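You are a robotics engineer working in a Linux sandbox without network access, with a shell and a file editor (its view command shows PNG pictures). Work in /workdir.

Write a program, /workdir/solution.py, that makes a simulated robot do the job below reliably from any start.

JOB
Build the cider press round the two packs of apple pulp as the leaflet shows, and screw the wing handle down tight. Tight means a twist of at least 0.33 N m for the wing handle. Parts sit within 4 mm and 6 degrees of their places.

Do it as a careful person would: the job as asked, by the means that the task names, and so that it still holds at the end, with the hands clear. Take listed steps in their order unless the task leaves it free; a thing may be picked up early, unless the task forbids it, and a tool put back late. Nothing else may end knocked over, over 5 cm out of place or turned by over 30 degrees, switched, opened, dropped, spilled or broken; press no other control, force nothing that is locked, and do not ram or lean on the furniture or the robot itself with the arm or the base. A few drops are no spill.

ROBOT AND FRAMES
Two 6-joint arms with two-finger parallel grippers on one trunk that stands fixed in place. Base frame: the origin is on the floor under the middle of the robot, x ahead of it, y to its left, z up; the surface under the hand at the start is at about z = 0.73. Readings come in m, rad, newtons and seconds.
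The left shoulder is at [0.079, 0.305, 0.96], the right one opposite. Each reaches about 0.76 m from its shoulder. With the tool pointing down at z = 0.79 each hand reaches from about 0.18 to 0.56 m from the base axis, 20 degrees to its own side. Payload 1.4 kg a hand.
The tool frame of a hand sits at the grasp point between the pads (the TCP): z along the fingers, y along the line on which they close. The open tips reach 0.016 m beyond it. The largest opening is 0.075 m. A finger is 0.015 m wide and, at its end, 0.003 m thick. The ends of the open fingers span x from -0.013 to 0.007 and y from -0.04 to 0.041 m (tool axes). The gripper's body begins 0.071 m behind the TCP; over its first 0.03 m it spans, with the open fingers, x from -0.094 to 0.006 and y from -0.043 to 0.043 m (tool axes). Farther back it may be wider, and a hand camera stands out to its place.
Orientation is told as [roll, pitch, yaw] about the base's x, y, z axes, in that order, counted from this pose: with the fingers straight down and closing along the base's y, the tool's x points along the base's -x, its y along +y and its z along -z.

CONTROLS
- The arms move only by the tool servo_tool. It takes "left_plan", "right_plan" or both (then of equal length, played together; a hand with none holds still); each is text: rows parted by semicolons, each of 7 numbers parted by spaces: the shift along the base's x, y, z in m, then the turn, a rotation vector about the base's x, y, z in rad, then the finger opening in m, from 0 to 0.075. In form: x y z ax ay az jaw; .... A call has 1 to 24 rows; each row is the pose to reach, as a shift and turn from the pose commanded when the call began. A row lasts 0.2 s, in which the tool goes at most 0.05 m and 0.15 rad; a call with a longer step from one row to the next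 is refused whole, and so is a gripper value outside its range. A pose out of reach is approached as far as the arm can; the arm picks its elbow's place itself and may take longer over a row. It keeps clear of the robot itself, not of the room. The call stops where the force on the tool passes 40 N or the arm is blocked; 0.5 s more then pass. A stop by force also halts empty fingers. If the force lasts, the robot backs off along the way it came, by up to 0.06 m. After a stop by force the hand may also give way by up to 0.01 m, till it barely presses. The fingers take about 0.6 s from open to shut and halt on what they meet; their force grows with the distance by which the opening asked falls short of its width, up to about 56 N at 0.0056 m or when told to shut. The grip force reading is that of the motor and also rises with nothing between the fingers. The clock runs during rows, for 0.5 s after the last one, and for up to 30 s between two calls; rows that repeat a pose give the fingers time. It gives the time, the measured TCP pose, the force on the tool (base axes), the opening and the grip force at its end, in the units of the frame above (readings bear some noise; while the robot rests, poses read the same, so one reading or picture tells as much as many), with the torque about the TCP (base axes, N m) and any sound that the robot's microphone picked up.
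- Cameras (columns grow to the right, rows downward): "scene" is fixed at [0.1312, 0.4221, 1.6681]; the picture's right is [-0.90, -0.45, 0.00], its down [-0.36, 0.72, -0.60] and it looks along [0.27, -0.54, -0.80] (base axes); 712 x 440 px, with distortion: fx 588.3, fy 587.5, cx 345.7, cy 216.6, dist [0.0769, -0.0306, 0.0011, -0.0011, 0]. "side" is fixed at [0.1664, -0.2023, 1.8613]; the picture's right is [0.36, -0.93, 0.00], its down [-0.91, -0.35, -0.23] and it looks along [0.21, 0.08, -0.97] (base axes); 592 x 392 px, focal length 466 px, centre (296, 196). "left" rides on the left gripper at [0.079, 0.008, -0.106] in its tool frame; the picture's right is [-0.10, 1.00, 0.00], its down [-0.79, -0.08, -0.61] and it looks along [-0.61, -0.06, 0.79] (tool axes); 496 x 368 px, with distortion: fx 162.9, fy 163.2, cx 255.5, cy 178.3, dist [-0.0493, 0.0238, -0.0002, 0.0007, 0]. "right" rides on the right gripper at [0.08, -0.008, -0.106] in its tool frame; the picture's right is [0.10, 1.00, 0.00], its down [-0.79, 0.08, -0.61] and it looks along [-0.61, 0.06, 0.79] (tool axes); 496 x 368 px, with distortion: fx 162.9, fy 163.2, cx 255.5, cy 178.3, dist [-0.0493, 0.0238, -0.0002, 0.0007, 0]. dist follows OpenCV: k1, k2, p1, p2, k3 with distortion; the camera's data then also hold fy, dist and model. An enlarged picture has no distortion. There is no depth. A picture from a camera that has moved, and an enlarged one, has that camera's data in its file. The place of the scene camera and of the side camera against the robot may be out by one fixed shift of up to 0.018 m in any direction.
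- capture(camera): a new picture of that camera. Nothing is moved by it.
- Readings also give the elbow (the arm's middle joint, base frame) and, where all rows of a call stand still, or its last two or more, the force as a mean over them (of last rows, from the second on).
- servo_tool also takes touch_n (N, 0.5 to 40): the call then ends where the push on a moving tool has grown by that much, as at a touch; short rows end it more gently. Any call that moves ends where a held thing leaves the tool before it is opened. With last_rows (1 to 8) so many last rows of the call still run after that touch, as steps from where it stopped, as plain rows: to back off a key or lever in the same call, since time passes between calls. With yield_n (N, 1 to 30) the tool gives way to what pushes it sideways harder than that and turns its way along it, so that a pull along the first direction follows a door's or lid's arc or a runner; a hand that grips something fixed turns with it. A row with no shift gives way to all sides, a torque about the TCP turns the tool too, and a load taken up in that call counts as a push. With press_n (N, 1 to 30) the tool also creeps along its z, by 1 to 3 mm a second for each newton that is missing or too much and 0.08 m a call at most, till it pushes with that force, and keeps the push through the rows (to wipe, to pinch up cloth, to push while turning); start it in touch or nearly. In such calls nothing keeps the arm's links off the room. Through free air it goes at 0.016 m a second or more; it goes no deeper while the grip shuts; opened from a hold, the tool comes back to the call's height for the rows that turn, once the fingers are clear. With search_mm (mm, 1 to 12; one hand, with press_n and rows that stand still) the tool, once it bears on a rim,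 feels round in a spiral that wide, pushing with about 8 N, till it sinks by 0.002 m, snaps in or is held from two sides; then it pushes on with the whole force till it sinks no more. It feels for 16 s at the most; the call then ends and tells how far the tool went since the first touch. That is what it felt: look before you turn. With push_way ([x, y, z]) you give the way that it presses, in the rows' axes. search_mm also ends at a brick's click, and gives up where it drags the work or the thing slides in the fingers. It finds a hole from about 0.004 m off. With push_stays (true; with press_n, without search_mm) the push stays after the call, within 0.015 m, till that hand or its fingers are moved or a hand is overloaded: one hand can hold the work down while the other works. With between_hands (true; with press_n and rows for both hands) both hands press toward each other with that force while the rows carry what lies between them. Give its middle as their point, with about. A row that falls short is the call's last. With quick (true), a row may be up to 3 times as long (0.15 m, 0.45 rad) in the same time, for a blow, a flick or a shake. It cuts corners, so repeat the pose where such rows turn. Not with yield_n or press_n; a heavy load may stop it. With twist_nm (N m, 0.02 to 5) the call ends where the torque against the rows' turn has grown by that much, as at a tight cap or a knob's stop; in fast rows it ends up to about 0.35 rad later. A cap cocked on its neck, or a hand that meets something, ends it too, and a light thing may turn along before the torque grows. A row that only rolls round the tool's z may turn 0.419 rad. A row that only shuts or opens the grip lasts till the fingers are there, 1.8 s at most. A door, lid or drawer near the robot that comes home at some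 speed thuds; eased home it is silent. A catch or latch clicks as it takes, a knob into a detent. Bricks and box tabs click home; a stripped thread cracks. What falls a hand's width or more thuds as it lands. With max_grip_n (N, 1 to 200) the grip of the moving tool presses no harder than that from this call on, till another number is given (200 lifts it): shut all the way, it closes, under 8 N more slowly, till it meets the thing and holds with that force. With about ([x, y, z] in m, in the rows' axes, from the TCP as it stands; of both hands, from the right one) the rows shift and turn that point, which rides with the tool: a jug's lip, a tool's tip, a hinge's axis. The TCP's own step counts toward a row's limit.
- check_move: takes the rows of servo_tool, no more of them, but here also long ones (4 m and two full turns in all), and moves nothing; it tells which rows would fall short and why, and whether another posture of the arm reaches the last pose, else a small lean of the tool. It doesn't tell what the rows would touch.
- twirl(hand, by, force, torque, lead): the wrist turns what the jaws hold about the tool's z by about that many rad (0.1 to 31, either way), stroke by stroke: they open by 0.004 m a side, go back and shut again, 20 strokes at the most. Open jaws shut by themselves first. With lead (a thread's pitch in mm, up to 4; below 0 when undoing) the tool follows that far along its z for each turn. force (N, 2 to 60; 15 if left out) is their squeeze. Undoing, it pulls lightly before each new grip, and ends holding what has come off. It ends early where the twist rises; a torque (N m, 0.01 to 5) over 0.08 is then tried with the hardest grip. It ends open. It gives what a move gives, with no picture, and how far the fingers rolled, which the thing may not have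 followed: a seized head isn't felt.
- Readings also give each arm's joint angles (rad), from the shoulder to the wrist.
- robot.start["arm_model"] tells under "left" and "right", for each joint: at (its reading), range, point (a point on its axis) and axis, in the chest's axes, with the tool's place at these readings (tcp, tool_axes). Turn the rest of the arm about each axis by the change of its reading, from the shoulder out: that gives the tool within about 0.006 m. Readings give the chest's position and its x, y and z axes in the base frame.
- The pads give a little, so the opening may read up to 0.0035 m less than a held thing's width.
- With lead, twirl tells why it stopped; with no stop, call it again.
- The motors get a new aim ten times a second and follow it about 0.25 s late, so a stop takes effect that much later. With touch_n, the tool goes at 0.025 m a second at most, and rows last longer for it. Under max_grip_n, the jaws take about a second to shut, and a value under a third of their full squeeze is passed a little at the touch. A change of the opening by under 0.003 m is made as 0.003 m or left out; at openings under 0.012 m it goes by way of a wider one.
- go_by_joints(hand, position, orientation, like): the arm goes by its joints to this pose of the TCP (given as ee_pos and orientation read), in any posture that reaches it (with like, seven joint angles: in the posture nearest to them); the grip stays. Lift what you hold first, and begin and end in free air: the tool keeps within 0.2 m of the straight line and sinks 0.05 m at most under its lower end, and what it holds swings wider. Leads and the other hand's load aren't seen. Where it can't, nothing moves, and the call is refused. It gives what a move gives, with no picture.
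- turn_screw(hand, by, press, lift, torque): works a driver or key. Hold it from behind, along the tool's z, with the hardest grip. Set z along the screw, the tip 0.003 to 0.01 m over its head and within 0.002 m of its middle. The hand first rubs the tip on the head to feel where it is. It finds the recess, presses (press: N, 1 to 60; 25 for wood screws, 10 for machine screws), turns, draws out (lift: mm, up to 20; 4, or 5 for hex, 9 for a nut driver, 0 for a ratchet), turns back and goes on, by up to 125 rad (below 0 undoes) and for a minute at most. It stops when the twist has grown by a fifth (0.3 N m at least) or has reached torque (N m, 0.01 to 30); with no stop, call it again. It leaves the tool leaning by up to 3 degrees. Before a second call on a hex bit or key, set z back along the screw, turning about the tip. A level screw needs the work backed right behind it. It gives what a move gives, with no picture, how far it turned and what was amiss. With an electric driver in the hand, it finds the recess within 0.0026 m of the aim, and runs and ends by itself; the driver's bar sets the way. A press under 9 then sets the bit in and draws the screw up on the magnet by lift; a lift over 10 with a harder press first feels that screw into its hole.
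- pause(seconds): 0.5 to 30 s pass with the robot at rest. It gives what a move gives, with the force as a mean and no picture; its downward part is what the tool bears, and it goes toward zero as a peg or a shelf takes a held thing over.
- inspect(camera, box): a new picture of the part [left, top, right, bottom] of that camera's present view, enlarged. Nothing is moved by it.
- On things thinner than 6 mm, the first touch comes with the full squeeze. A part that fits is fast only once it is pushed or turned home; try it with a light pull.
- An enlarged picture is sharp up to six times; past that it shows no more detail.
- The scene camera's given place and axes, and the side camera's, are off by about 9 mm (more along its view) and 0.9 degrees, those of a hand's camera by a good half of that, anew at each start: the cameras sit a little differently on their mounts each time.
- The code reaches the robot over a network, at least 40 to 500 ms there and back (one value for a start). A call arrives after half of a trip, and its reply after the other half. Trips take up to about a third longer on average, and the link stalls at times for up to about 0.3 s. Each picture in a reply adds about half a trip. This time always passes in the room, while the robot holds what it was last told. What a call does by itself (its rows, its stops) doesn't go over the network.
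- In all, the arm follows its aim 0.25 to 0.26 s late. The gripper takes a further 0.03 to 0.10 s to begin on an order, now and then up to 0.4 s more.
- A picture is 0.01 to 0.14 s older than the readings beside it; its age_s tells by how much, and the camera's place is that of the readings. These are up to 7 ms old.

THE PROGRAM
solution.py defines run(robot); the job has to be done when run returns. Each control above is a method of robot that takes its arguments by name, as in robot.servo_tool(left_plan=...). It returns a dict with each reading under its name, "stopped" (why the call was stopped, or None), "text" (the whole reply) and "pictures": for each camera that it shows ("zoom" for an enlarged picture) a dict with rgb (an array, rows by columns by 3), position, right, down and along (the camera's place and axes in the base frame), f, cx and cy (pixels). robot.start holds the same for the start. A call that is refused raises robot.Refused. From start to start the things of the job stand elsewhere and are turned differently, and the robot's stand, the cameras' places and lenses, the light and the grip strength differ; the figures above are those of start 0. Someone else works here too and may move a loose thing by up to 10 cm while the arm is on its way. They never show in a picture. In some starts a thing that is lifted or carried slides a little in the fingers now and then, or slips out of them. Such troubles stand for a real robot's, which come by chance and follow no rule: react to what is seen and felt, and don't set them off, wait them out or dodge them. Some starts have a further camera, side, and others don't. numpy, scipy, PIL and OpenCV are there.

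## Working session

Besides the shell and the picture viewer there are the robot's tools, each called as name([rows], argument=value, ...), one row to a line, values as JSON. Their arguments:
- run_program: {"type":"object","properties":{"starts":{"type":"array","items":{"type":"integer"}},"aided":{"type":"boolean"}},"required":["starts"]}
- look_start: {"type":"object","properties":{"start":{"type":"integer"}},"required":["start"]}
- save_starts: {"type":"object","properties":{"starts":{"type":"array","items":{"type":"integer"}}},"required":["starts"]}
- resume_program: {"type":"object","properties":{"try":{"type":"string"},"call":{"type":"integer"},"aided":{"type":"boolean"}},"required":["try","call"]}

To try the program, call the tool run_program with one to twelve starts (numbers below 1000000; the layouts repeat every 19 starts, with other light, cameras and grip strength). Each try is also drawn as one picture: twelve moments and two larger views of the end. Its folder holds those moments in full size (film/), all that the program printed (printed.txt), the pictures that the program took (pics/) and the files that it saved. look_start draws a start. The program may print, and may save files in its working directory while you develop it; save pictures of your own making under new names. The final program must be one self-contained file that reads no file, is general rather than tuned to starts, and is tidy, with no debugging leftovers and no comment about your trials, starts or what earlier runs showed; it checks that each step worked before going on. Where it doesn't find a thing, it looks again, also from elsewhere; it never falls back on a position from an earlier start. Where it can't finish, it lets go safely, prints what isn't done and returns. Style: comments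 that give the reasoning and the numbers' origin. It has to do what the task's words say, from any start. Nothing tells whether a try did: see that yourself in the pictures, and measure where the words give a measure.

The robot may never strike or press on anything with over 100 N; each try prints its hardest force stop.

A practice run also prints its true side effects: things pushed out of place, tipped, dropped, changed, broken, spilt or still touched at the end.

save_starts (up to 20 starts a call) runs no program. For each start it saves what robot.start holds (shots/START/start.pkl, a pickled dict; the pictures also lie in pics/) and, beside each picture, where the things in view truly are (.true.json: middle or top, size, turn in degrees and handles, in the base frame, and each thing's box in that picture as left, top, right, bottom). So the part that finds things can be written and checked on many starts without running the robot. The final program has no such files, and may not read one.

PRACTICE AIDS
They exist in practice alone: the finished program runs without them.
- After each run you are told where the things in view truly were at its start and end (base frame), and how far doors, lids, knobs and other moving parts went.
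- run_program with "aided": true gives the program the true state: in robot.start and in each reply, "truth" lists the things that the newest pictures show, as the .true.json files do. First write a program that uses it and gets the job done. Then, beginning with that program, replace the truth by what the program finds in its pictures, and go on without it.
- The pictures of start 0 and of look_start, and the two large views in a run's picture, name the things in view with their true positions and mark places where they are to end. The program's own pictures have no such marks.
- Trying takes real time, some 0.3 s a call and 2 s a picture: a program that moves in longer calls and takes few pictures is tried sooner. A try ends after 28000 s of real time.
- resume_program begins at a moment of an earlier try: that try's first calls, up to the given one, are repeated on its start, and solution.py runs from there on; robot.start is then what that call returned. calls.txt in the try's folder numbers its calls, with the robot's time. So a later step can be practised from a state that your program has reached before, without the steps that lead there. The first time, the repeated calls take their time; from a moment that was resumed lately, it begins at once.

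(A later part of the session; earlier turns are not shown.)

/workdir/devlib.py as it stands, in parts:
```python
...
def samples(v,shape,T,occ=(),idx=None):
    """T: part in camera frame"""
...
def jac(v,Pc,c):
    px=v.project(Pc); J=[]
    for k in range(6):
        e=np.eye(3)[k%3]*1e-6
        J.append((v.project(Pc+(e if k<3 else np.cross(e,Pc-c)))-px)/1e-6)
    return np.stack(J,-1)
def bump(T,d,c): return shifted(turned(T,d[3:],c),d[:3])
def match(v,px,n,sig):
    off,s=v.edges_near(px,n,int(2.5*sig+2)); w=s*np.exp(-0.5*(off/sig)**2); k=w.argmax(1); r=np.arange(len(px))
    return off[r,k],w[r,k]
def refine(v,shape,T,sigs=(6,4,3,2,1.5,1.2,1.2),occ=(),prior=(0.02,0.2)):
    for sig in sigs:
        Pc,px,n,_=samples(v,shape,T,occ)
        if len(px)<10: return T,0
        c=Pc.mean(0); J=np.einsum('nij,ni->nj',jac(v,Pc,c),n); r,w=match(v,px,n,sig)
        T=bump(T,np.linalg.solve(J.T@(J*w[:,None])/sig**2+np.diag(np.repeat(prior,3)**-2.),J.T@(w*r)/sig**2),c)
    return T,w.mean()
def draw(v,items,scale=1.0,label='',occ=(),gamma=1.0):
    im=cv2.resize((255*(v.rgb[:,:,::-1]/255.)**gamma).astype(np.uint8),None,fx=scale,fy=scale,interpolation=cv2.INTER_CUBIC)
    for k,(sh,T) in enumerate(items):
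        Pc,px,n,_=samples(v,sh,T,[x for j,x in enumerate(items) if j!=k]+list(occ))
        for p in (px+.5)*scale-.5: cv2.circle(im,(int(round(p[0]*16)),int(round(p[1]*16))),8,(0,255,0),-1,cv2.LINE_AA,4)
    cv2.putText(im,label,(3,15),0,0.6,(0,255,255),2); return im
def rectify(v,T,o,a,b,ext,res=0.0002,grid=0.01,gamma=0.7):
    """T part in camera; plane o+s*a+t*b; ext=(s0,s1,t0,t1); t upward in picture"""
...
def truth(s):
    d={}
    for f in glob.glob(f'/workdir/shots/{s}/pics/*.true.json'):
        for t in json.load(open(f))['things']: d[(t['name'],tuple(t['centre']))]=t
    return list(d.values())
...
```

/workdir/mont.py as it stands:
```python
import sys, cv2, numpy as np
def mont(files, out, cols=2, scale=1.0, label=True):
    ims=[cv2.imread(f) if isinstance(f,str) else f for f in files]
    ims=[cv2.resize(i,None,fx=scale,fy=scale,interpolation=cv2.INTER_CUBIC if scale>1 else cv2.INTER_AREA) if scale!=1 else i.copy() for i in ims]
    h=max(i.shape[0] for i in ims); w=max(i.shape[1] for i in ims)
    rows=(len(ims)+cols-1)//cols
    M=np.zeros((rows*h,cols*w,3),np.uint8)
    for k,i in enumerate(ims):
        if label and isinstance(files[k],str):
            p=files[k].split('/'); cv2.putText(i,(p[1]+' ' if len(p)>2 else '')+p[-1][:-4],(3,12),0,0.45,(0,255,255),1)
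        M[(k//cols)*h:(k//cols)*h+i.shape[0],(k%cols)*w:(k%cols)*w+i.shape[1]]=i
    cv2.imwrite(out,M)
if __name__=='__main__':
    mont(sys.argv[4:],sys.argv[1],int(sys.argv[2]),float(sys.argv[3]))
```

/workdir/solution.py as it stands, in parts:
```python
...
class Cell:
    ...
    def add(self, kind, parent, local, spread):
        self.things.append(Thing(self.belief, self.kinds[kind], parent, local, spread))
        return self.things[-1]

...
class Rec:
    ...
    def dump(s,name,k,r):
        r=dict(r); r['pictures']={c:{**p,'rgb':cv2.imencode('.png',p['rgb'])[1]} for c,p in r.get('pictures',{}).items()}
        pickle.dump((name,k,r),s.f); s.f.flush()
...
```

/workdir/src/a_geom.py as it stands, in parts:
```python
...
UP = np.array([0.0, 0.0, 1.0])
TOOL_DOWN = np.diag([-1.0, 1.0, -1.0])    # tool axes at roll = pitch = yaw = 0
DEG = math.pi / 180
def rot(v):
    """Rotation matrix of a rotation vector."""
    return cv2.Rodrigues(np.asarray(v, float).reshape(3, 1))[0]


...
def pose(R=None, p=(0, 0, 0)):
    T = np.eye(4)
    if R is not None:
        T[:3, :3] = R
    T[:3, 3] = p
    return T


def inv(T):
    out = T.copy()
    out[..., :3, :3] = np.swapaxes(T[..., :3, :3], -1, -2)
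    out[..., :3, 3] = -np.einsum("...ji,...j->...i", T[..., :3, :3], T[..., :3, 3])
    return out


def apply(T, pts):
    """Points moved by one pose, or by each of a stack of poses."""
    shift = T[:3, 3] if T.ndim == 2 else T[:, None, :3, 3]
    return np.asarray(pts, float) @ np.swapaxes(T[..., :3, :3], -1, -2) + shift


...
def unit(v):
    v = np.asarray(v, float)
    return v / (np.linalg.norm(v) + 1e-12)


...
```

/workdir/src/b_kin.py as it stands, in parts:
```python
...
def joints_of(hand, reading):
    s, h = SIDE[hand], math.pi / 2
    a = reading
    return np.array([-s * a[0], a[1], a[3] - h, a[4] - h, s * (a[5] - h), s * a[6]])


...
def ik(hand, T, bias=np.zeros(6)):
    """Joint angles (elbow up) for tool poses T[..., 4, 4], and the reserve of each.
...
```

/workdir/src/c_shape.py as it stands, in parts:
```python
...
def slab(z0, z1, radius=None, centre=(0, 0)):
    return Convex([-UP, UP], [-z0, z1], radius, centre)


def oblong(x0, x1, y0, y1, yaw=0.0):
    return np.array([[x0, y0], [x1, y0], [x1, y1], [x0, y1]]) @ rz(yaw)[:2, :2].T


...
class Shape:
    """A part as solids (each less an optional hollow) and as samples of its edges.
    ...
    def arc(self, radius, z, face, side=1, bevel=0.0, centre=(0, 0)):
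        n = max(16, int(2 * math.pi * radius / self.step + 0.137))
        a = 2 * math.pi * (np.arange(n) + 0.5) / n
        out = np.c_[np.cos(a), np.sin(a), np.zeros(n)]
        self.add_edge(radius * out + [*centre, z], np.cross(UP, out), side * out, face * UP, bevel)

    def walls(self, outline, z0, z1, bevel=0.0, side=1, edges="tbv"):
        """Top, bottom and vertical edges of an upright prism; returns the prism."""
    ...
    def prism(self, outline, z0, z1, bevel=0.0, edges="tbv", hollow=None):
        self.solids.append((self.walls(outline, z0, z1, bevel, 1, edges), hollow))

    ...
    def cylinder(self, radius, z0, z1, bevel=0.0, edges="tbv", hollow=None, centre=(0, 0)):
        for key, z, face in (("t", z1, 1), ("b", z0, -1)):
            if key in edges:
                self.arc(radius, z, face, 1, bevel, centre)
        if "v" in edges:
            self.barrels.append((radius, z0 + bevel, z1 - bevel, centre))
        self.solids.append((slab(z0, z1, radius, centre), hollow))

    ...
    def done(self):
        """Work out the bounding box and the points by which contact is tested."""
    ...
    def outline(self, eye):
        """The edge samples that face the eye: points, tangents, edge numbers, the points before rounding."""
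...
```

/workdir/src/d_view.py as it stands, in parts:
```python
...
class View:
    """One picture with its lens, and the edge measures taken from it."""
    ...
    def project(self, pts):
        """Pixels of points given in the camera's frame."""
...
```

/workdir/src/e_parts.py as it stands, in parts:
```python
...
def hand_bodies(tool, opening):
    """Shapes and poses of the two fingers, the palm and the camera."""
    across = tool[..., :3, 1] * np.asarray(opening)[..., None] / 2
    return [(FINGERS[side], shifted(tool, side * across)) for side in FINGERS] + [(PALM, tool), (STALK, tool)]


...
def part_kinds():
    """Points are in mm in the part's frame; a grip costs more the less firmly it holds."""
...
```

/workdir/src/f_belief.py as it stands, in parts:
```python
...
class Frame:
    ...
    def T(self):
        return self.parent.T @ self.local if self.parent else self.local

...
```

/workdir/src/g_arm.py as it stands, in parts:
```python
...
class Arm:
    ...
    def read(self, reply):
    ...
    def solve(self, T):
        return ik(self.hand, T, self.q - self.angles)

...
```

View /workdir/start0/pics/000_scene.png

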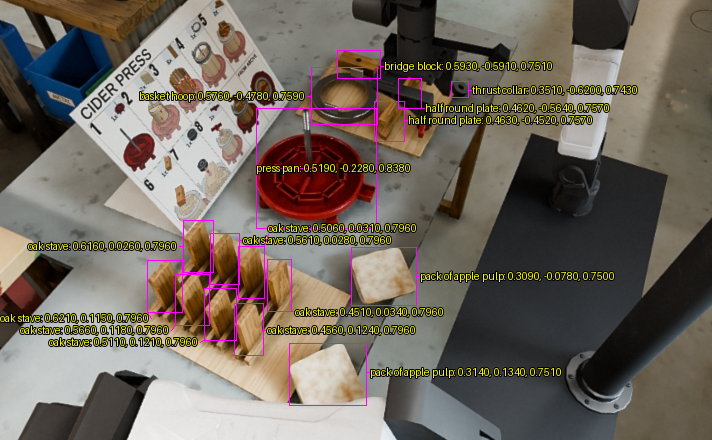

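```bash
cd /workdir; cat > /tmp/fr.py <<'E'
exec(open('/workdir/devlib.py').read())
def recs(run):
    f=open(glob.glob(f'/workdir/runs/{run}*/rec.pkl')[0],'rb'); out=[]
    while True:
        try: out.append(pickle.load(f))
        except EOFError: return out
R=recs('008')
rd=lambda r,h: pose(Rotation.from_euler('xyz',r[h+'_orientation']).as_matrix()@TOOL_DOWN,r[h+'_ee_pos'])
h='left'; aim=rd(R[0][2],h); qp=joints_of(h,R[0][2][h+'_joint angles'])
print(R[3][2]['text'])
for n,(name,k,r) in enumerate(R):
    if name!='servo_tool' or h+'_plan' not in k: continue
    rows=np.array([x.split() for x in k[h+'_plan'].split(';')],float)
    A=[pose(rot(x[3:6])@aim[:3,:3],aim[:3,3]+x[:3]) for x in rows]; prev=ik(h,A[-2] if len(A)>1 else aim)[0]; q0=ik(h,aim)[0]; aim=A[-1]
    qc=ik(h,aim)[0]; q=joints_of(h,r[h+'_joint angles'])
    print(n,len(rows),'dcmd',np.round((qc-q0)*1000).astype(int),'dq',np.round((q-qp)*1000).astype(int),'lag',np.round((qc-q)*1000).astype(int),r['stopped'] or ''); qp=q
E
python3 /tmp/fr.py | cut -c1-200 | head -150
```

```text
2.27 times; it has an f, cx and cy of its own
1 2 dcmd [0 0 0 0 0 0] dq [0 0 0 0 0 0] lag [-1  1  0  0 -1  0] 
2 7 dcmd [ 151 -392    5  -10  -12  451] dq [ 146 -388    4   -7  -12  450] lag [ 4 -3  1 -3  0  0] 
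9 14 dcmd [-1388   749  -807   -58    12    22] dq [-1380   737  -789   -71    12    28] lag [ -4   9 -18   9   0  -5] 
11 7 dcmd [ 171   85  106 -215 -347 -910] dq [ 165   82   96 -213 -347 -911] lag [ 2 13 -7  7  0 -5] 
13 13 dcmd [-335   73 -111   36  630 1808] dq [-331   87 -122   47  625 1801] lag [-2 -1  4 -4  6  2] 
15 7 dcmd [ 144 -334  673 -570 -295 -882] dq [ 139 -331  672 -562 -283 -878] lag [  3  -4   5 -12  -6  -1] 
17 15 dcmd [1390 -582  143  739  -23  -21] dq [1397 -592  151  726  -32  -33] lag [-4  6 -3  1  2 10] 
27 2 dcmd [0 0 0 0 0 0] dq [-2  0  0  2  4  5] lag [-2  6 -3 -1 -2  5] 
28 16 dcmd [ -704   521   897 -1805  -771  -607] dq [ -710   522   901 -1812  -766  -597] lag [ 4  5 -6  6 -6 -4] 
31 1 dcmd [ 19 -24  50 -38   0  15] dq [ 21 -14  47 -33  -6   9] lag [ 1 -5 -3  1 -1  1] 
32 1 dcmd [-3 -8  3 -6  7  6] dq [ -4 -14   4  -4   9   5] lag [ 2  1 -4 -1 -3  3] 
33 5 dcmd [-130  213  -84 -204   94  117] dq [-127  209  -89 -199   89  122] lag [-1  4  1 -6  2 -3] 
34 1 dcmd [-3  4  3 -3  5 -6] dq [ -2   7   1 -10   5  -5] lag [-2  2  2  1  2 -4] 
35 1 dcmd [-1 -3  3  5  0  0] dq [-2  0  2  5  0  0] lag [-2 -1  3  1  2 -4] 
36 2 dcmd [0 0 0 0 0 0] dq [ 2  0  2  2 -1 -5] lag [-4 -1  1 -1  3  1] 
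37 4 dcmd [   0 -196  -22  217    0    0] dq [  -2 -181   -5  248   10    0] lag [ -2 -16 -16 -32  -7   1] 
40 21 dcmd [ -280   955 -1828  1013  -277  -306] dq [ -276   944 -1815   998  -255  -304] lag [ -6  -5 -28 -17 -29   0] 
43 1 dcmd [-16 -21  48 -17  -1  -8] dq [-19 -11  47 -18  -3  -3] lag [ -3 -16 -27 -16 -28  -5] 
44 1 dcmd [ 3 -9 -1  1  3 -3] dq [  2  -8  -4   2   2 -11] lag [ -2 -17 -24 -17 -27   3] 
45 1 dcmd [ 1 -2  3 -2  0  7] dq [ 0 -2  0 -3  0  9] lag [  0 -17 -21 -16 -27   2] 
46 1 dcmd [ 1  0  5  1  0 -1] dq [2 2 7 1 0 0] lag [ -1 -19 -23 -16 -26   1] 
49 1 dcmd [-2 -2 -6  2  4  2] dq [ -4  -4 -24  20   1  -2] lag [  1 -17  -5 -35 -24   5] 
50 1 dcmd [  2  -2  24 -22   2   5] dq [  4   4  15 -11   0   4] lag [ -1 -23   4 -45 -22   5] 
51 1 dcmd [ -1  -3   6 -11   2   1] dq [  0  -6  18 -21   4   5] lag [ -3 -20  -8 -35 -24   2] 
52 1 dcmd [ -2   2 -13  12  -1  -4] dq [-2  0 -2  0  0  2] lag [ -2 -18 -18 -23 -25  -4] 
53 4 dcmd [  1  14   4 -15  -2  -5] dq [  0   2  11 -15   0  -7] lag [ -2  -6 -26 -23 -27  -2] 
54 8 dcmd [0 0 0 0 0 0] dq [ 0  5  1 -6  0 -2] lag [ -2 -11 -27 -17 -27   0] 
55 5 dcmd [  0  22  21 -43   0   0] dq [ -2  14  23 -47   0   2] lag [  0  -3 -28 -14 -27  -2] 
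57 2 dcmd [0 0 0 0 0 0] dq [  0  -1 -17  -9 -12   0] lag [  0  -2 -11  -5 -15  -2] 
58 5 dcmd [  72 -114  108   87  -46  -97] dq [  68 -114  110   65  -60  -89] lag [  4  -2 -13  18  -1 -11] 
62 2 dcmd [0 0 0 0 0 0] dq [ 0 -2  5 -3  2  0] lag [  4   0 -18  21  -3 -11] 
63 15 dcmd [ 826 -626  948  548  -47 -937] dq [ 835 -635  934  567  -42 -948] lag [-4  8 -4  2 -9  0] 
66 1 dcmd [ 16   4  28   2  -3 -19] dq [ 15   9  26   7  -7 -21] lag [-3  3 -2 -3 -5  3] 
67 4 dcmd [   1   99   58 -166    4    2] dq [   0   99   52 -159    2   -3] lag [ -2   3   4 -10  -3   8] 
68 1 dcmd [ 0  0  6 -6  3  5] dq [ 0  0  5 -7  0  0] lag [ -2   3   4 -10   1  13] 
69 2 dcmd [0 0 0 0 0 0] dq [ 0  0  2  3 -2 10] lag [ -2   3   2 -13   3   3] 
70 4 dcmd [  0 -95 -48 142   0   0] dq [  0 -75 -38 123  25   0] lag [ -2 -17  -7   7 -22   3] 
73 24 dcmd [-974  389 -715 -653  162 1084] dq [-977  374 -695 -627  169 1098] lag [  1  -2 -27 -19 -30 -11] 
74 1 dcmd [  5  27   9 -32  -3  -6] dq [  3  33   5 -30  -5  -5] lag [  3  -8 -23 -21 -28 -12] 
78 1 dcmd [ -3   9  -4 -43 -29  -7] dq [ -1   3  -1 -40 -25 -13] lag [  1  -2 -27 -24 -32  -6] 
79 1 dcmd [-2  3 -2  1 -4  2] dq [-2  6 -9  9 -3  0] lag [  1  -4 -20 -33 -34  -4] 
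82 1 dcmd [  1  -2   9  -9 -10  -4] dq [  2   3   2 -11 -20  -3] lag [  0 -10 -12 -31 -24  -5] 
83 1 dcmd [ 0 -4  5  6  8 -4] dq [ 0  0  3  0  6 -4] lag [  0 -14 -11 -25 -22  -5] 
84 1 dcmd [ 0 -3  1  5  3 -1] dq [ 0 -2  0  9  1 -1] lag [  0 -16 -10 -29 -20  -5] 
85 1 dcmd [ 0 -2  0 -3  2  1] dq [-4  0  0  2  0 -2] lag [  4 -18 -10 -35 -18  -2] 
86 4 dcmd [  3  12  14 -32   1   3] dq [  4   4  10 -24   7   3] lag [  3 -10  -6 -43 -24  -2] 
87 8 dcmd [0 0 0 0 0 0] dq [  3   0   9 -14  -1   2] lag [  0 -10 -15 -29 -23  -4] 
88 8 dcmd [0 0 0 0 0 0] dq [-3  5 -7  1 -2  4] lag [  3 -15  -8 -30 -21  -8] 
89 5 dcmd [  0  27  23 -49   0   0] dq [  3  21  28 -50   0   0] lag [  0  -9 -13 -29 -21  -8] 
91 2 dcmd [0 0 0 0 0 0] dq [ 0  0 -9 -2  0 -4] lag [  0  -9  -4 -27 -21  -4] 
92 5 dcmd [  77 -105   71  112  -52  -95] dq [  75 -110   72   75  -70  -92] lag [ 3 -4 -5  9 -3 -7] 
95 2 dcmd [0 0 0 0 0 0] dq [-3 -2  0  3  0  1] lag [ 6 -2 -5  6 -3 -8] 
96 11 dcmd [ 588 -206  301  650  -93 -767] dq [ 598 -211  288  678  -89 -788] lag [ -4   3   8 -21  -6  13] 
99 1 dcmd [  3 -29  74 -60  -3  24] dq [  0 -24  85 -81   0  34] lag [ -2  -1  -3   0 -10   3] 
100 1 dcmd [  4  -4 -11  23  -3 -12] dq [  4  -2 -12  28  -7 -10] lag [-2 -3 -3 -6 -6  0] 
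101 5 dcmd [-114    4  110 -322   13  227] dq [-112   -3  107 -331    2  236] lag [-4  4  0  3  5 -9] 
102 1 dcmd [ -2   7   3  13  11 -11] dq [ -5   1  12   5  12 -13] lag [-1  9 -9 11  4 -7] 
103 1 dcmd [  3   6 -11   9  -2   1] dq [  0   7 -14  14   0   0] lag [ 3  8 -6  6  2 -6] 
104 1 dcmd [ 4 -1  2 -5 -2  0] dq [ 3  4 -5  5  0 -7] lag [ 4  3  2 -3  0  1] 
105 2 dcmd [0 0 0 0 0 0] dq [ 2  0  0  4  0 -3] lag [ 2  3  2 -7  0  4] 
106 4 dcmd [  0 -77 -60 137   0   0] dq [  2 -67 -49 124   2   5] lag [  0  -7 -10   6  -2  -1] 
109 15 dcmd [-529  422 -672 -533  434  968] dq [-527  407 -665 -526  429  964] lag [ -2   9 -17  -1   3   3] 
113 1 dcmd [ -3  17   8 -23  -4  14] dq [ -4  26 -11 -10   0  14] lag [ -1   0   2 -15  -1   2] 
114 1 dcmd [  1  -8  16 -12  -5  -1] dq [ 0  0  7 -4  0  0] lag [  1  -8  12 -22  -6   1] 
115 1 dcmd [ 1 -8 10 -9 -4  0] dq [  0  -3  20 -19   0   1] lag [  1 -13   2 -13 -10   0] 
116 1 dcmd [  1  -3 -12  13  -6  -4] dq [  2 -14   1   4  -2  -1] lag [  0  -2 -11  -4 -14  -3] 
120 1 dcmd [ -1   9 -14   8  -2   4] dq [ 0  2 -7 -2 -7  3] lag [ -1   5 -19   6  -9  -2] 
121 1 dcmd [-1  9 -9 13  5  0] dq [  0   8 -19  19   0  -3] lag [-2  6 -9  0 -4  1] 
122 1 dcmd [-1  0 10 -7  5  3] dq [-2  4  0  2  6  1] lag [ 0  1  1 -9 -5  3] 
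123 1 dcmd [ 1 -3 10 -9  0  2] dq [ 0  0  5 -4  0  0] lag [  1  -2   6 -14  -6   4] 
124 4 dcmd [  1   8  20 -32  -1   1] dq [  2   3  21 -33  -2   6] lag [  0   3   4 -13  -4   0] 
125 8 dcmd [0 0 0 0 0 0] dq [ 0  6 -1 -5  0  0] lag [ 0 -3  5 -8 -4  0] 
126 4 dcmd [  0  15  17 -32   0   0] dq [  0  10  17 -30  -5   3] lag [  0   2   6 -10   1  -3] 
128 2 dcmd [0 0 0 0 0 0] dq [ 0  0  0 -3  0  0] lag [ 0  2  6 -7  1 -3] 
129 5 dcmd [  56 -167  198   -5  -44  -42] dq [  54 -157  201  -11  -37  -42] lag [ 2 -8  2 -1 -7 -4] 
133 2 dcmd [0 0 0 0 0 0] dq [ 0 -7  7  0 -2  0] lag [ 2 -1 -5 -1 -5 -4] 
134 11 dcmd [  654  -229   198  1051  -127 -1280] dq [  653  -239   192  1056  -129 -1283] lag [ 3  9  1 -6 -3 -1] 
137 3 dcmd [ 22 -25  72 -40  12   9] dq [ 23  -7  66 -38   7   9] lag [ 2 -9  6 -7  2 -1] 
138 1 dcmd [ -2 -19   4  -1   4   2] dq [  0 -23   7  -5   2  -2] lag [ 0 -5  3 -4  4  3] 
139 5 dcmd [ -95   24  116 -228   -4  134] dq [ -91    4  126 -233   -2  136] lag [-4 15 -6  2  3  1] 
140 1 dcmd [ -5  20 -11   5  -2   0] dq [-4 26 -9 11 -2 -5] lag [-4 10 -8 -4  3  6] 
141 1 dcmd [-1 -5 -3 -5 -1  4] dq [-1  0 -3 -9  0  5] lag [-4  4 -8 -1  2  4] 
142 1 dcmd [ 1 -5  0  3  0  0] dq [ 0  0 -2  2  0  0] lag [-3 -1 -6  0  1  5] 
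143 2 dcmd [0 0 0 0 0 0] dq [ 0  0 -5  7  0  0] lag [-3 -1 -1 -7  1  5] 
144 4 dcmd [  0 -60 -79 139   0   0] dq [  0 -54 -76 131   0   2] lag [-3 -7 -5  1  1  3] 
146 17 dcmd [-795  316 -467 -664  941 1749] dq [-795  303 -460 -660  934 1747] lag [ -3   6 -11  -4   9   5] 
149 1 dcmd [ -4  23 -20  10   7  13] dq [ -7  25 -23  10  16  14] lag [ 0  4 -9 -4 -1  4] 
150 1 dcmd [ 3 -1  3 -1 -8 -1] dq [ 4  0  2 -1 -7  2] lag [ 0  3 -8 -4 -2  1] 
153 1 dcmd [ 2  3 -9 12 -3 -4] dq [  2   3 -16  17  -2   0] lag [ 0  2  0 -9 -3 -3] 
154 1 dcmd [ 0  0  7 -5 -2 -3] dq [ -4   0  12 -12  -3  -5] lag [ 4  2 -6 -2 -2 -1] 
155 1 dcmd [ 3  0 -6  8  2  2] dq [5 2 2 3 1 3] lag [  2   0 -14   3  -1  -2] 
156 1 dcmd [-1 -2 -7  3  0 -1] dq [ -1  -2 -14  13   0   0] lag [ 2  0 -7 -8 -1 -3] 
157 5 dcmd [  0   6  32 -42  -1  -1] dq [  0   2  26 -35   0   0] lag [  2   4  -1 -15  -3  -5] 
158 8 dcmd [0 0 0 0 0 0] dq [ 0  0  0 -4 -1 -2] lag [  2   4  -1 -11  -2  -3] 
159 8 dcmd [0 0 0 0 0 0] dq [ 1  5 -5  2  0 -1] lag [  1  -1   4 -13  -2  -2] 
160 3 dcmd [  0  10  21 -32   0   0] dq [-1  0  3 -9  0  0] lag [  2   9  23 -35  -2  -2] 
162 2 dcmd [0 0 0 0 0 0] dq [  0  -3  27 -33   0   0] lag [ 2 12 -4 -2 -2 -2] 
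163 5 dcmd [ -17 -180  168   15   12   12] dq [ -14 -164  164   11    8    8] lag [-1 -4 -1  1  3  3] 
```

```bash
cd /workdir; cat > /tmp/replay8.py <<'E'
import sys,os,pickle,glob,numpy as np,time,cv2
src=open('/workdir/solution.py').read()
os.makedirs('/tmp/replay_start2',exist_ok=True); os.chdir('/tmp/replay_start2'); G={}; exec(compile(src,'solution.py','exec'),G)
f=open('/workdir/runs/008_start2/rec.pkl','rb'); R=[]
while True:
    try: R.append(pickle.load(f))
    except EOFError: break
def dec(r):
    r=dict(r); r['pictures']={c:{**p,'rgb':cv2.imdecode(p['rgb'],1)} for c,p in r['pictures'].items()}; return r
class Rp:
    Refused=ValueError
    def __init__(s): s.start=dec(R[0][2]); s.n=0
    def __getattr__(s,name):
        def f(**k):
            s.n+=1; assert R[s.n][0]==name,(s.n,name); return dec(R[s.n][2])
        return f
out=[]; rp=Rp(); C=G['Cell']; lk=C.look
def look(self,camera,things,pts=None):
    r=lk(self,camera,things,pts); out.append((rp.n,camera.name,[(t.name,G['inv'](camera.T)@t.T,t.fitted,t in r and r[t].good) for t in self.things],[(a.hand,G['inv'](camera.T)@a.T,a.opening) for a in self.arms.values()])); return r
C.look=look
t=time.time(); G['run'](rp); print(time.time()-t); pickle.dump(out,open('/tmp/st8.pkl','wb'))
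for o in out: print(o[0],o[1],[(t[0],t[2]) for t in o[2] if t[3]])
E
python3 /tmp/replay8.py; python3 - <<'E'
exec(open('/workdir/devlib.py').read())
seen=set()
for t in truth(2):
    if t['name'] not in seen: seen.add(t['name']); print(t)
E
```

```text
22.134958267211914
7 scene [('pan', False)]
8 side [('pan', False)]
10 left [('pan', False)]
12 left [('pan', False)]
14 left [('pan', False)]
16 left [('pan', False)]
19 right [('pan', False)]
21 right [('pan', False)]
23 right [('pan', False)]
25 right [('pan', False)]
29 left [('pack', False)]
30 side [('pack', False)]
38 scene [('pack', False)]
39 left [('pack', False)]
41 left [('pan', False), ('pack', False)]
42 right [('pan', False), ('pack', False)]
47 left [('pan', False), ('pack', False)]
48 right [('pan', False), ('pack', False)]
56 left [('pan', False), ('pack', False)]
59 right [('pan', False), ('pack', True)]
60 side [('pan', False), ('pack', True)]
61 left [('pan', False), ('pack', True)]
64 left [('pack', False)]
65 side [('pack', False)]
71 side [('pack', False)]
72 left [('pack', False)]
75 left [('pan', False), ('pack', False)]
76 side [('pan', False), ('pack', False)]
77 right [('pan', False), ('pack', False)]
80 left [('pan', False), ('pack', False)]
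81 side [('pan', False), ('pack', False)]
90 left [('pan', False), ('pack', False)]
93 left [('pan', False), ('pack', True)]
94 side [('pan', False), ('pack', True)]
97 left [('stave', False)]
98 side [('stave', False)]
107 side [('stave', False)]
108 left [('stave', False)]
110 left [('pan', False), ('stave', False)]
111 side [('pan', False)]
112 right [('pan', False)]
117 left [('pan', False), ('stave', False)]
118 side [('pan', False)]
119 right [('pan', False)]
127 left [('pan', False), ('stave', False)]
130 left [('pan', False), ('stave', True)]
131 side [('pan', False), ('stave', True)]
132 right [('pan', False), ('stave', True)]
135 left [('stave', False)]
136 side [('stave', False)]
145 left [('stave', False)]
147 left [('pan', False), ('stave', False)]
148 scene [('pan', False), ('stave', False)]
151 left [('pan', False), ('stave', False)]
152 scene [('pan', False), ('stave', False)]
161 left [('pan', False), ('stave', False)]
164 left [('pan', False), ('stave', True)]
165 scene [('pan', False), ('stave', True)]
{'name': 'press pan', 'centre': [0.496, -0.132, 0.838], 'size': [0.214, 0.239, 0.216], 'yaw': -95.0, 'tilt': 0, 'foot_top_z': [0.73, 0.945], 'box': [-47, 170, 123, 292]}
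{'name': 'oak stave', 'centre': [0.617, 0.254, 0.796], 'size': [0.042, 0.011, 0.115], 'yaw': -86.0, 'tilt': 0, 'foot_top_z': [0.739, 0.854], 'box': [210, 226, 220, 257]}
{'name': 'pack of apple pulp', 'centre': [0.403, 0.276, 0.786], 'size': [0.095, 0.04, 0.094], 'yaw': 105.0, 'tilt': 0, 'foot_top_z': [0.739, 0.833], 'box': [173, 158, 220, 191]}
{'name': 'half round plate', 'centre': [0.456, -0.339, 0.757], 'size': [0.102, 0.044, 0.037], 'yaw': -93.0, 'tilt': 0, 'foot_top_z': [0.739, 0.776], 'box': [-53, 191, 11, 210]}
{'name': 'basket hoop', 'centre': [0.568, -0.372, 0.759], 'size': [0.153, 0.153, 0.041], 'yaw': -93.0, 'tilt': 0, 'foot_top_z': [0.739, 0.78], 'box': [-31, 205, 57, 244]}
{'name': 'bridge block', 'centre': [0.579, -0.486, 0.751], 'size': [0.036, 0.092, 0.024], 'yaw': -93.0, 'tilt': 0, 'foot_top_z': [0.739, 0.763], 'box': [-58, 218, 11, 247]}
{'name': 'thrust collar', 'centre': [0.377, -0.466, 0.746], 'size': [0.038, 0.038, 0.014], 'yaw': -93.0, 'tilt': 0, 'foot_top_z': [0.739, 0.753]}
```

```bash
cd /workdir; sed -i 's/^def match(v,px,n,sig)/def match1(v,px,n,sig)/; s/r,w=match(v,px,n,sig)/r,w=match1(v,px,n,sig)/' devlib.py; cat >> devlib.py <<'E'
def recs(run):
    f=open(glob.glob(f'/workdir/runs/{run}*/rec.pkl')[0],'rb'); out=[]
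    while True:
        try: out.append(pickle.load(f))
        except EOFError: return out
def recview(R,n):
    p=dict(next(iter(R[n][2]['pictures'].values()))); p['rgb']=cv2.imdecode(p['rgb'],1); return View(p)
def fitparams(make,P,free,obs,sigs=(3,2,1.5,1.2,1.2),prior=0.003):
    """make(P)->Shape ; obs=[[view,X,occluders]]; poses are refined too. Samples are matched by nearest point when counts differ."""
    from scipy.spatial import cKDTree
    P=dict(P); P0=dict(P)
    for sig in sigs:
        sh=make(P); shs=[make({**P,k:P[k]+2e-5}) for k in free]; m=len(free)
        A=np.eye(m)/prior**2; b=-np.array([P[k]-P0[k] for k in free])/prior**2; keep=[]
        for o in obs:
            v,X,occ=o; Pc,px,n,idx=samples(v,sh,X,occ)
            if len(px)<10: continue
            c=Pc.mean(0); J=np.einsum('nij,ni->nj',jac(v,Pc,c),n); r,w=match1(v,px,n,sig); w=w/sig**2/5
            eye=inv(X)[:3,3]; K=[]
            for s2 in shs:
                Q=apply(X,s2.outline(eye)[0]); d,j=cKDTree(Q).query(Pc); K.append(np.where(d<2e-4,((v.project(Q[j])-px)*n).sum(1)/2e-5,0))
            K=np.array(K).T; H=J.T@(J*w[:,None])+np.diag(np.repeat([.01,.1],3)**-2.); B=J.T@(K*w[:,None]); g=J.T@(w*r); Hi=np.linalg.inv(H)
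            A+=K.T@(K*w[:,None])-B.T@Hi@B; b+=K.T@(w*r)-B.T@Hi@g; keep.append((o,Hi,B,g,c,(w*sig**2*5).mean()))
        d=np.linalg.solve(A,b)
        for k,x in zip(free,d): P[k]+=x
        for o,Hi,B,g,c,_ in keep: o[1]=bump(o[1],Hi@(g-B@d),c)
    sd=np.sqrt(np.diag(np.linalg.inv(A)))
    print(' '.join('%s=%.1f(%.1f)'%(k,P[k]*1000,s*1000) for k,s in zip(free,sd)),'q %.3f'%np.mean([k[-1] for k in keep])); return P
E
cat > /tmp/p5.py <<'E'
exec(open('/workdir/devlib.py').read())
R=recs('008'); st=pickle.load(open('/tmp/st8.pkl','rb')); K=part_kinds()
def make(P):
    g=lambda k:P[k]; s=Shape(0.003)
    s.arc(g('ri'), g('zr'), 1, -1, 0.001)
    s.cylinder(0.107, g('zb'), g('zr'), 0.001, hollow=slab(g('zf'), 1, g('ri')))
    s.cylinder(g('rs'), 0.03, g('top'), g('tb'), edges="tv")
    for k in range(8):
        a = (k + 0.5) * math.pi / 4
        slot = s.walls(oblong(g('s0'),g('s1'),-g('sl'),g('sl'), a), 0.03, g('zs') + 1e-5, 0.0006, -1, "t")
        s.prism(oblong(g('w0'),g('w1'),-g('wl'),g('wl'), a), 0.03, g('zs'), 0.0006, "t", slot)
    for a in (0, math.pi):
        s.prism(oblong(-g('rw'), g('rw'), g('r0'), g('r1'), a), g('zf'), g('zrib'), 0.0008, "t")
    gutter = s.walls(oblong(-0.14, -0.1, -0.012, 0.012), 0.028, 0.06, 0.0008, -1, "")
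    s.prism(oblong(-g('sx'), -0.1, -g('sw'), g('sw')), g('sz0'), g('sz1'), 0.0008, "tbv", gutter)
    for k in range(4):
        a = (k + 0.5) * math.pi / 2
        s.cylinder(g('fr'), 0, 0.029, 0, "b", centre=(g('fR') * math.cos(a), g('fR') * math.sin(a)))
    return s.done()
P={k:v/1000 for k,v in dict(ri=100.5,zr=45.2,zb=27,zf=30,rs=6,top=215.5,tb=3,s0=55.5,s1=67.5,sl=22,zs=47.5,w0=53,w1=71,wl=24.5,rw=4,r0=7,r1=52,zrib=41,sx=131.3,sw=15.3,sz0=22,sz1=37.6,fr=13.5,fR=99).items()}
obs=[]
for n,cam,things,arms in st:
    if n in (10,12,14,16,19,21,23,25,42,59,112,132,164,147,110,93):
        occ=[(K[t[0]].shape,t[1]) for t in things[1:]]+[b for a in arms for b in hand_bodies(a[1],a[2])[:3]]
        obs.append([recview(R,n),things[0][1],occ])
P=fitparams(make,P,[k for k in P if k not in('zf',)],obs)
sh=make(P)
for i,o in enumerate(obs): cv2.imwrite('/tmp/o%d.png'%i,draw(o[0],[(sh,o[1])],2,str(i),o[2],0.7))
pickle.dump((P,[o[1] for o in obs]),open('/tmp/panfit.pkl','wb'))
E
python3 /tmp/p5.py; python3 mont.py /tmp/m.png 2 0.9 /tmp/o3.png /tmp/o7.png /tmp/o13.png /tmp/o1.png
```

```text
ri=100.6(0.2) zr=44.7(0.6) zb=28.2(0.7) rs=5.9(0.0) top=217.0(0.8) tb=6.1(1.5) s0=56.4(0.1) s1=67.0(0.1) sl=21.0(0.1) zs=47.0(0.6) w0=52.6(0.1) w1=72.0(0.1) wl=24.6(0.1) rw=4.4(0.1) r0=7.1(0.4) r1=52.2(0.4) zrib=40.5(0.6) sx=131.7(0.2) sw=15.7(0.2) sz0=22.1(0.9) sz1=38.0(0.8) fr=13.5(0.3) fR=99.3(0.5) q 0.710
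```

View /tmp/m.png

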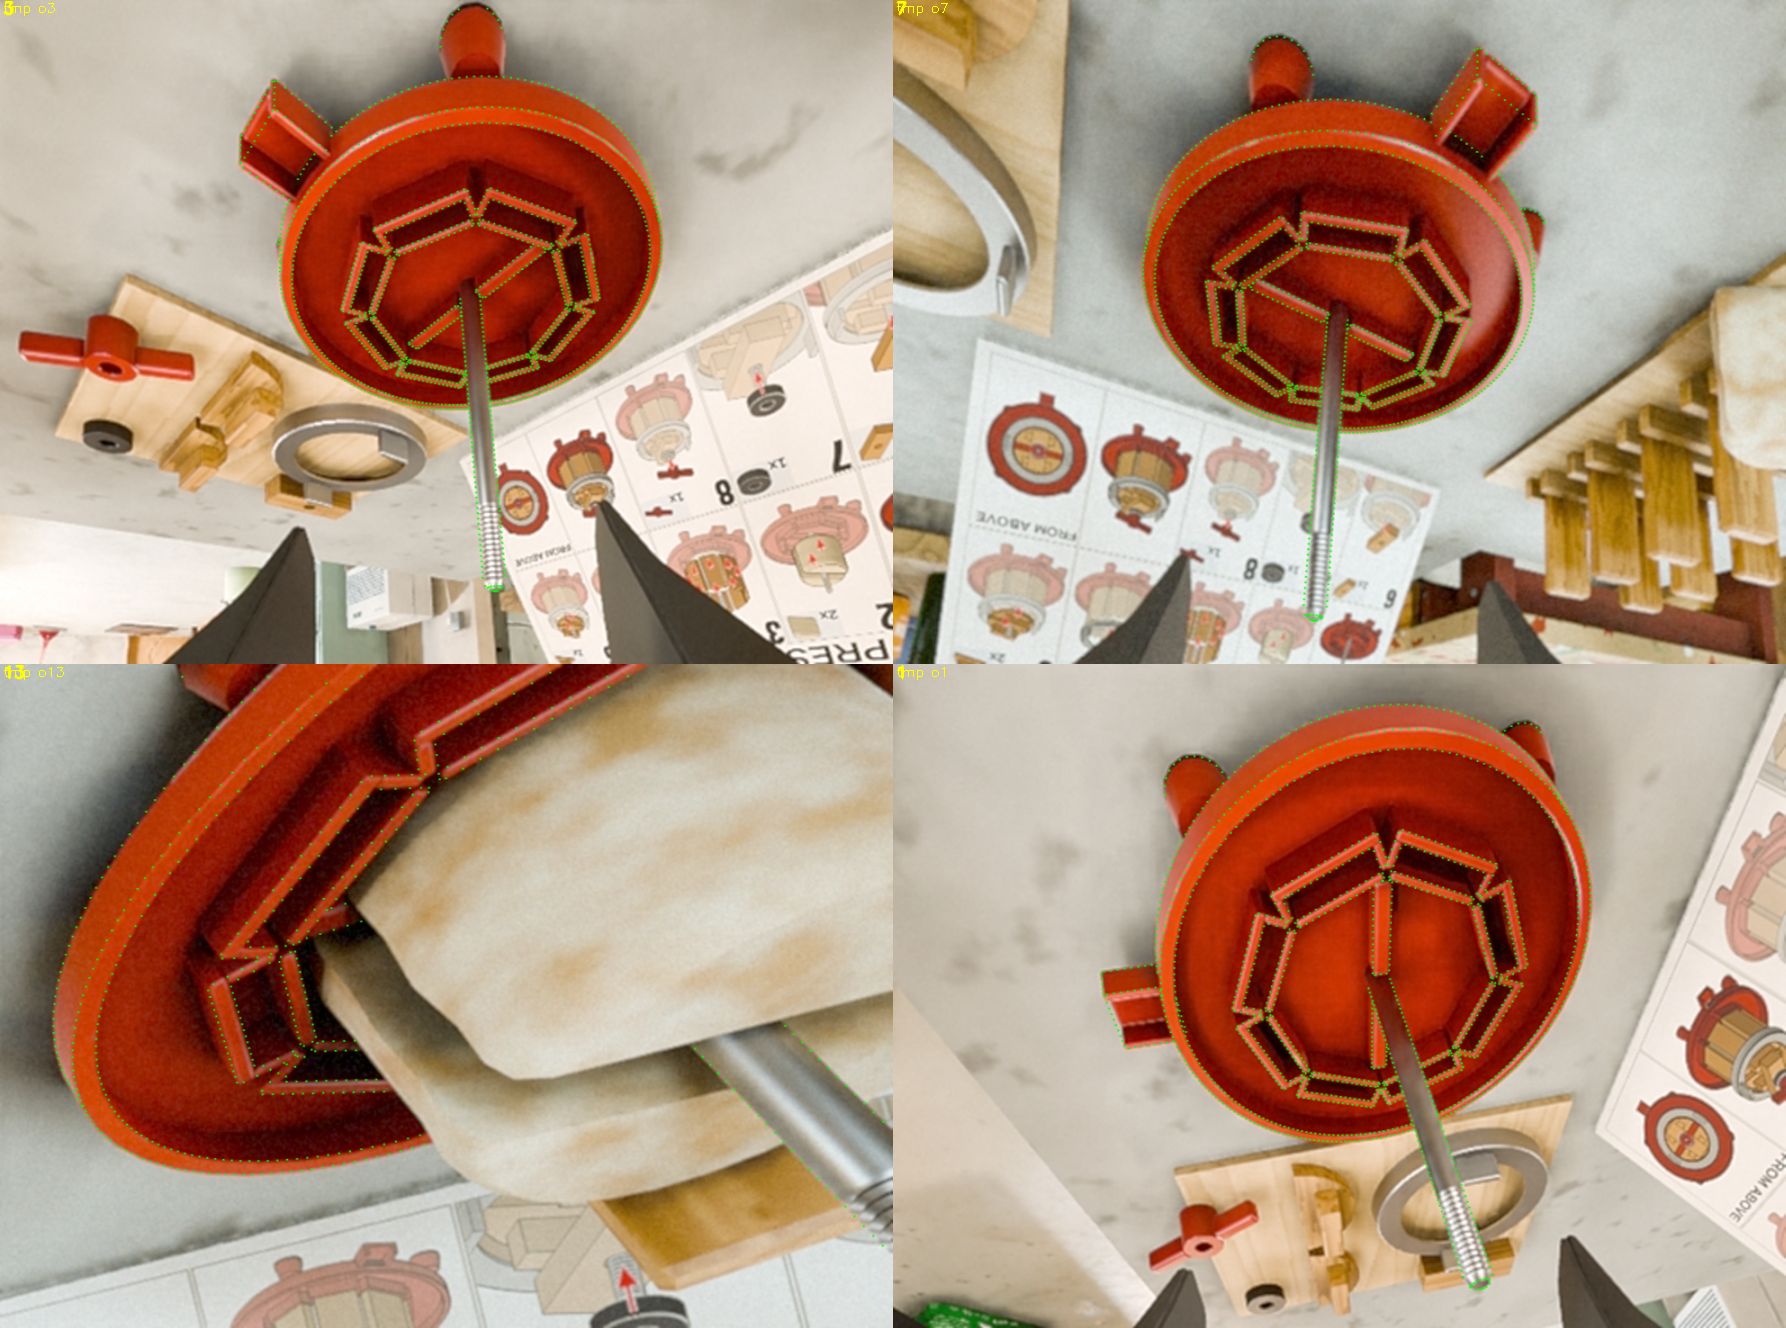

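```bash
cd /workdir; grep -v "  see" runs/008_start2/log.txt | cut -c1-190
```

```text
  3 fingers True
  6 fingers True
 17 left offs [ 0.75  0.15 -0.29  3.6   1.07 -0.92] sag [ 0.      0.015   0.0082  0.0465 -0.0472  0.0001] mount [  72.6    9.9 -104.2]
 26 right offs [ 1.24 -0.46 -0.03  0.01 -0.38  0.46] sag [ 0.      0.0099  0.0026  0.041   0.0074 -0.0016] mount [  80.6  -10.  -105.7]
 26 plan pack 1.1881472723024236 37.0 [26.7 28.2 58. ] [ 0.    -0.866 -0.5  ]
 36 grasp pack gap 38.2 width 37.0 55.2
 42 measured off [10.8  5.2 27. ] [-0.2  -0.13  1.14] F [-14.2   6.3  -0.5] aim-read [-10.   -4.7   3.5] gap 38.2
 46 settled off [-1.3  0.4 22.8] [0.02 0.28 0.08] F [ 2.6 -1.4 -2.2] aim-read [-7.  -2.3  9. ] gap 38.2
 48 measured off [-1.1  1.3 21.7] [ 0.03  0.32 -0.07] F [ 2.6 -1.4 -2.2] aim-read [-7.  -2.3  9. ] gap 38.2
 52 settled off [-0.5 -0.1 23.3] [-0.    0.11  0.16] F [ 1.7 -0.5 -3.1] aim-read [-7.2 -3.1  8.2] gap 37.8
 53 down off [ 0.6 -0.4 20. ] [-0.07 -0.49 -0.02] F [ 0.4  0.4 -2.2] aim-read [-7.2 -2.9  3.5] gap 37.8
 54 wiggle off [ 0.3 -0.3 17.1] [-0.06 -0.43 -0.08] F [-2.9  0.9 -2.1] aim-read [-7.1 -2.9  6.5] gap 37.8
 55 home off [ 1.3 -1.8  5.7] [-0.3  -0.97 -0.01] F [ 0.   0.4 -1.1] aim-read [-7.3 -1.8  1.6] gap 37.8
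 56 home seen off [ 2.4 -1.2  6.4] [-0.33 -0.85 -0.03] F [ 0.   0.4 -1.1] aim-read [-7.3 -1.8  1.6] gap 37.8
 61 released off [1.8 0.4 1.5] [-0.47  1.24 -0.47] F [-1.6 -0.2 -0.2] aim-read [-9.3  6.  -9.7] gap 52.9
 61 plan pack 1.6503793109383258 37.0 [ 26.7 -28.2  87. ] [ 0.     0.866 -0.5  ]
 69 grasp pack gap 39.2 width 37.0 56.0
 77 measured off [  4.  -11.3  19.5] [-2.1  -1.66  1.52] F [ 0.2 -0.2 -1.2] aim-read [ 2.2 -3.9  8.2] gap 39.2
 79 settled off [-0.2  0.1 24.9] [-0.13 -0.05 -0.1 ] F [-1.6  0.7 -2.2] aim-read [ 0.4 -4.9  7. ] gap 39.2
 81 measured off [-1.1 -0.8 24.2] [-0.44 -0.14  0.45] F [-1.6  0.7 -2.2] aim-read [ 0.4 -4.9  7. ] gap 39.2
 85 settled off [ 2.6  1.  23.2] [-0.14 -0.19 -0.32] F [ 8.4 -3.8 -4. ] aim-read [ 2.8 -2.3 10.2] gap 39.2
 86 down off [-1.8 -0.7 20.5] [-0.08  0.33  0.21] F [-0.1  0.  -2.5] aim-read [ 1.5 -2.8  5.4] gap 39.2
 87 wiggle off [-2.5 -1.4 18.8] [0.15 0.41 0.42] F [ 1.8 -1.6 -2.6] aim-read [ 0.9 -3.7  7.3] gap 39.2
 88 wiggle off [-1.6  0.5 18.1] [0.17 0.2  0.26] F [ 7.7 -4.2 -2.9] aim-read [ 1.6 -1.9  7.9] gap 39.2
 89 home off [-2.2 -1.1  3. ] [0.25 0.32 0.44] F [ 0.3 -0.7 -1.4] aim-read [ 1.1 -3.6  6.1] gap 39.2
 90 home seen off [-2.1 -2.   2.3] [0.16 0.21 0.32] F [ 0.3 -0.7 -1.4] aim-read [ 1.1 -3.6  6.1] gap 39.2
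 94 released off [-2.2 -2.6  1. ] [-0.37 -0.66  0.03] F [-4.5  1.6  0.5] aim-read [-3.1  3.4 -6.3] gap 53.3
 94 plan stave 1.0214071262175017 11.0 [  0.   17.2 109. ] [ 0.    -0.866 -0.5  ]
105 grasp stave gap 10.1 width 11.0 55.8
112 measured off [ 3.7  1.9 34.6] [-0.02 -0.86 -0.04] F [-2.8  2.9 -1.1] aim-read [ 0.1 -2.  -3.3] gap 10.1
116 settled off [ 0.2  0.8 26.2] [-0.13 -0.13  0.19] F [-0.9  0.1 -1.2] aim-read [-1.2 -2.4  2.6] gap 10.1
119 measured off [ 0.9  1.2 25.8] [-0.11 -0.36  0.04] F [-0.9  0.1 -1.2] aim-read [-1.2 -2.4  2.6] gap 10.1
123 settled off [-0.8  0.1 23.3] [ 0.2   0.07 -0.08] F [1.1 0.3 0.4] aim-read [-2.  -0.8 -3.5] gap 10.1
124 down off [-0.3 -0.7 18.5] [-0.22  0.06  0.11] F [ 0.2 -0.5  0.6] aim-read [-1.9 -0.6 -6.5] gap 10.1
125 wiggle off [ 0.3 -1.3 16. ] [-0.29  0.07  0.11] F [-0.4 -0.7 -1.2] aim-read [-2.7 -0.3 -4. ] gap 10.1
126 home off [-0.8 -2.3  8.4] [-0.57  0.2  -0.07] F [ 0.5 -0.4  1.4] aim-read [-2.   0.3 -7.4] gap 10.1
127 home seen off [-0.1 -2.4 10.2] [-0.59  0.14  0.07] F [ 0.5 -0.4  1.4] aim-read [-2.   0.3 -7.4] gap 10.1
132 released off [ 0.2  0.  -0.2] [-0.05 -0.13 -0.74] F [ 2.4 -2.3 -0.9] aim-read [-2.   0.8 -1.1] gap 27.0
132 plan stave 0.954937755749213 11.0 [  0.    4.2 110.2] [ 0.     -0.7071 -0.7071]
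143 grasp stave gap 10.1 width 11.0 56.0
148 measured off [ 2.2  0.1 31.1] [-0.62 -0.12 -0.59] F [-4.1  3.9 -1.8] aim-read [ 0.1 -2.  -1.3] gap 10.1
150 settled off [-0.1 -0.1 24.4] [0.03 0.05 0.17] F [-1.2  1.9 -0.8] aim-read [-0.1 -1.1 -1.5] gap 10.1
152 measured off [-1.2 -1.  24.5] [-0.38  0.11  0.16] F [-1.2  1.9 -0.8] aim-read [-0.1 -1.1 -1.5] gap 10.1
156 settled off [ 0.1  0.6 25.5] [ 0.22 -0.06  0.09] F [-3.1  2.1 -0.5] aim-read [1.4 0.  0.9] gap 10.1
157 down off [-0.4 -0.6 19.5] [-0.22  0.05  0.01] F [-0.5  1.6  0.2] aim-read [ 1.4  0.3 -3.1] gap 10.1
158 wiggle off [-0.3 -1.5 19.8] [-0.36  0.09 -0.05] F [-0.6  0.6 -0.4] aim-read [ 0.8  0.5 -3.4] gap 10.1
159 wiggle off [ 0.3 -1.9 18.7] [-0.24  0.02 -0.03] F [ 0.5 -0.9  0.8] aim-read [-0.1  0.4 -2.4] gap 10.1
160 home off [-0.6 -3.1 18.1] [-0.53  0.09 -0.1 ] F [ 1.9 -2.1  4.8] aim-read [ -0.3   1.4 -11.5] gap 10.1
161 home seen off [-0.7 -3.1 18.6] [-0.54  0.09  0.03] F [ 1.9 -2.1  4.8] aim-read [ -0.3   1.4 -11.5] gap 10.1
165 released off [ 0.1  0.4 -0.8] [ 0.09 -0.17  0.5 ] F [ 2.4 -1.5 -0.5] aim-read [-1.6  0.9 -1.2] gap 27.0
```

```bash
cd /workdir; cat > /tmp/p6.py <<'E'
src=open('/tmp/p5.py').read().split('obs=[]')[0]; exec(src)
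P,_=pickle.load(open('/tmp/panfit.pkl','rb')); mk0=make
def make(P):
    s=mk0(P); s.prism(oblong(P['st']-.0055,P['st']+.0055,-.021,.021,22.5*DEG),P['sz'],P['sz']+0.115,0.0008); s.prism(oblong(P['st']-.0055,P['st']+.0055,-.021,.021,67.5*DEG),P['sz'],P['sz']+0.115,0.0008) if P['two'] else 0; return s.done()
P.update(st=0.0615,sz=0.028,two=0)
ims=[]
for two,ns in ((0,(130,131,132,147,148,151,152)),(1,(164,165))):
    obs=[]; P['two']=two
    for n,cam,things,arms in st:
        if n in ns:
            occ=[(K[t[0]].shape,t[1]) for t in things[1:] if not(t[0]=='stave' and t[2])]+[b for a in arms for b in hand_bodies(a[1],a[2])[:3]]
            obs.append([recview(R,n),things[0][1],occ])
    P=fitparams(make,P,['st','sz'],obs); sh=make(P)
    for i,o in enumerate(obs): cv2.imwrite('/tmp/o%d_%d.png'%(two,i),draw(o[0],[(sh,o[1])],2,str(i),o[2],0.7))
P,Xs=pickle.load(open('/tmp/panfit.pkl','rb'))
ns=[n for n,*_ in st if n in (10,12,14,16,19,21,23,25,42,59,112,132,164,147,110,93)]
for n,X in zip(ns,Xs):
    if n in (12,14,16,21,25,42,59,112):
        v=recview(R,n); e=unit(inv(X)[:3,3]*[1,1,0]); a=np.cross(UP,e)
        ims.append(rectify(v,X,[0,0,0],a,UP,(-.012,.012,.17,.228),0.0001,0.005))
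cv2.imwrite('/tmp/m.png',np.hstack(ims))
E
python3 /tmp/p6.py; python3 mont.py /tmp/m2.png 2 0.9 /tmp/o0_0.png /tmp/o0_2.png /tmp/o1_0.png /tmp/o1_1.png
```

```text
st=61.7(0.2) sz=26.5(0.3) q 0.671
st=61.5(0.2) sz=26.5(0.3) q 0.663
```

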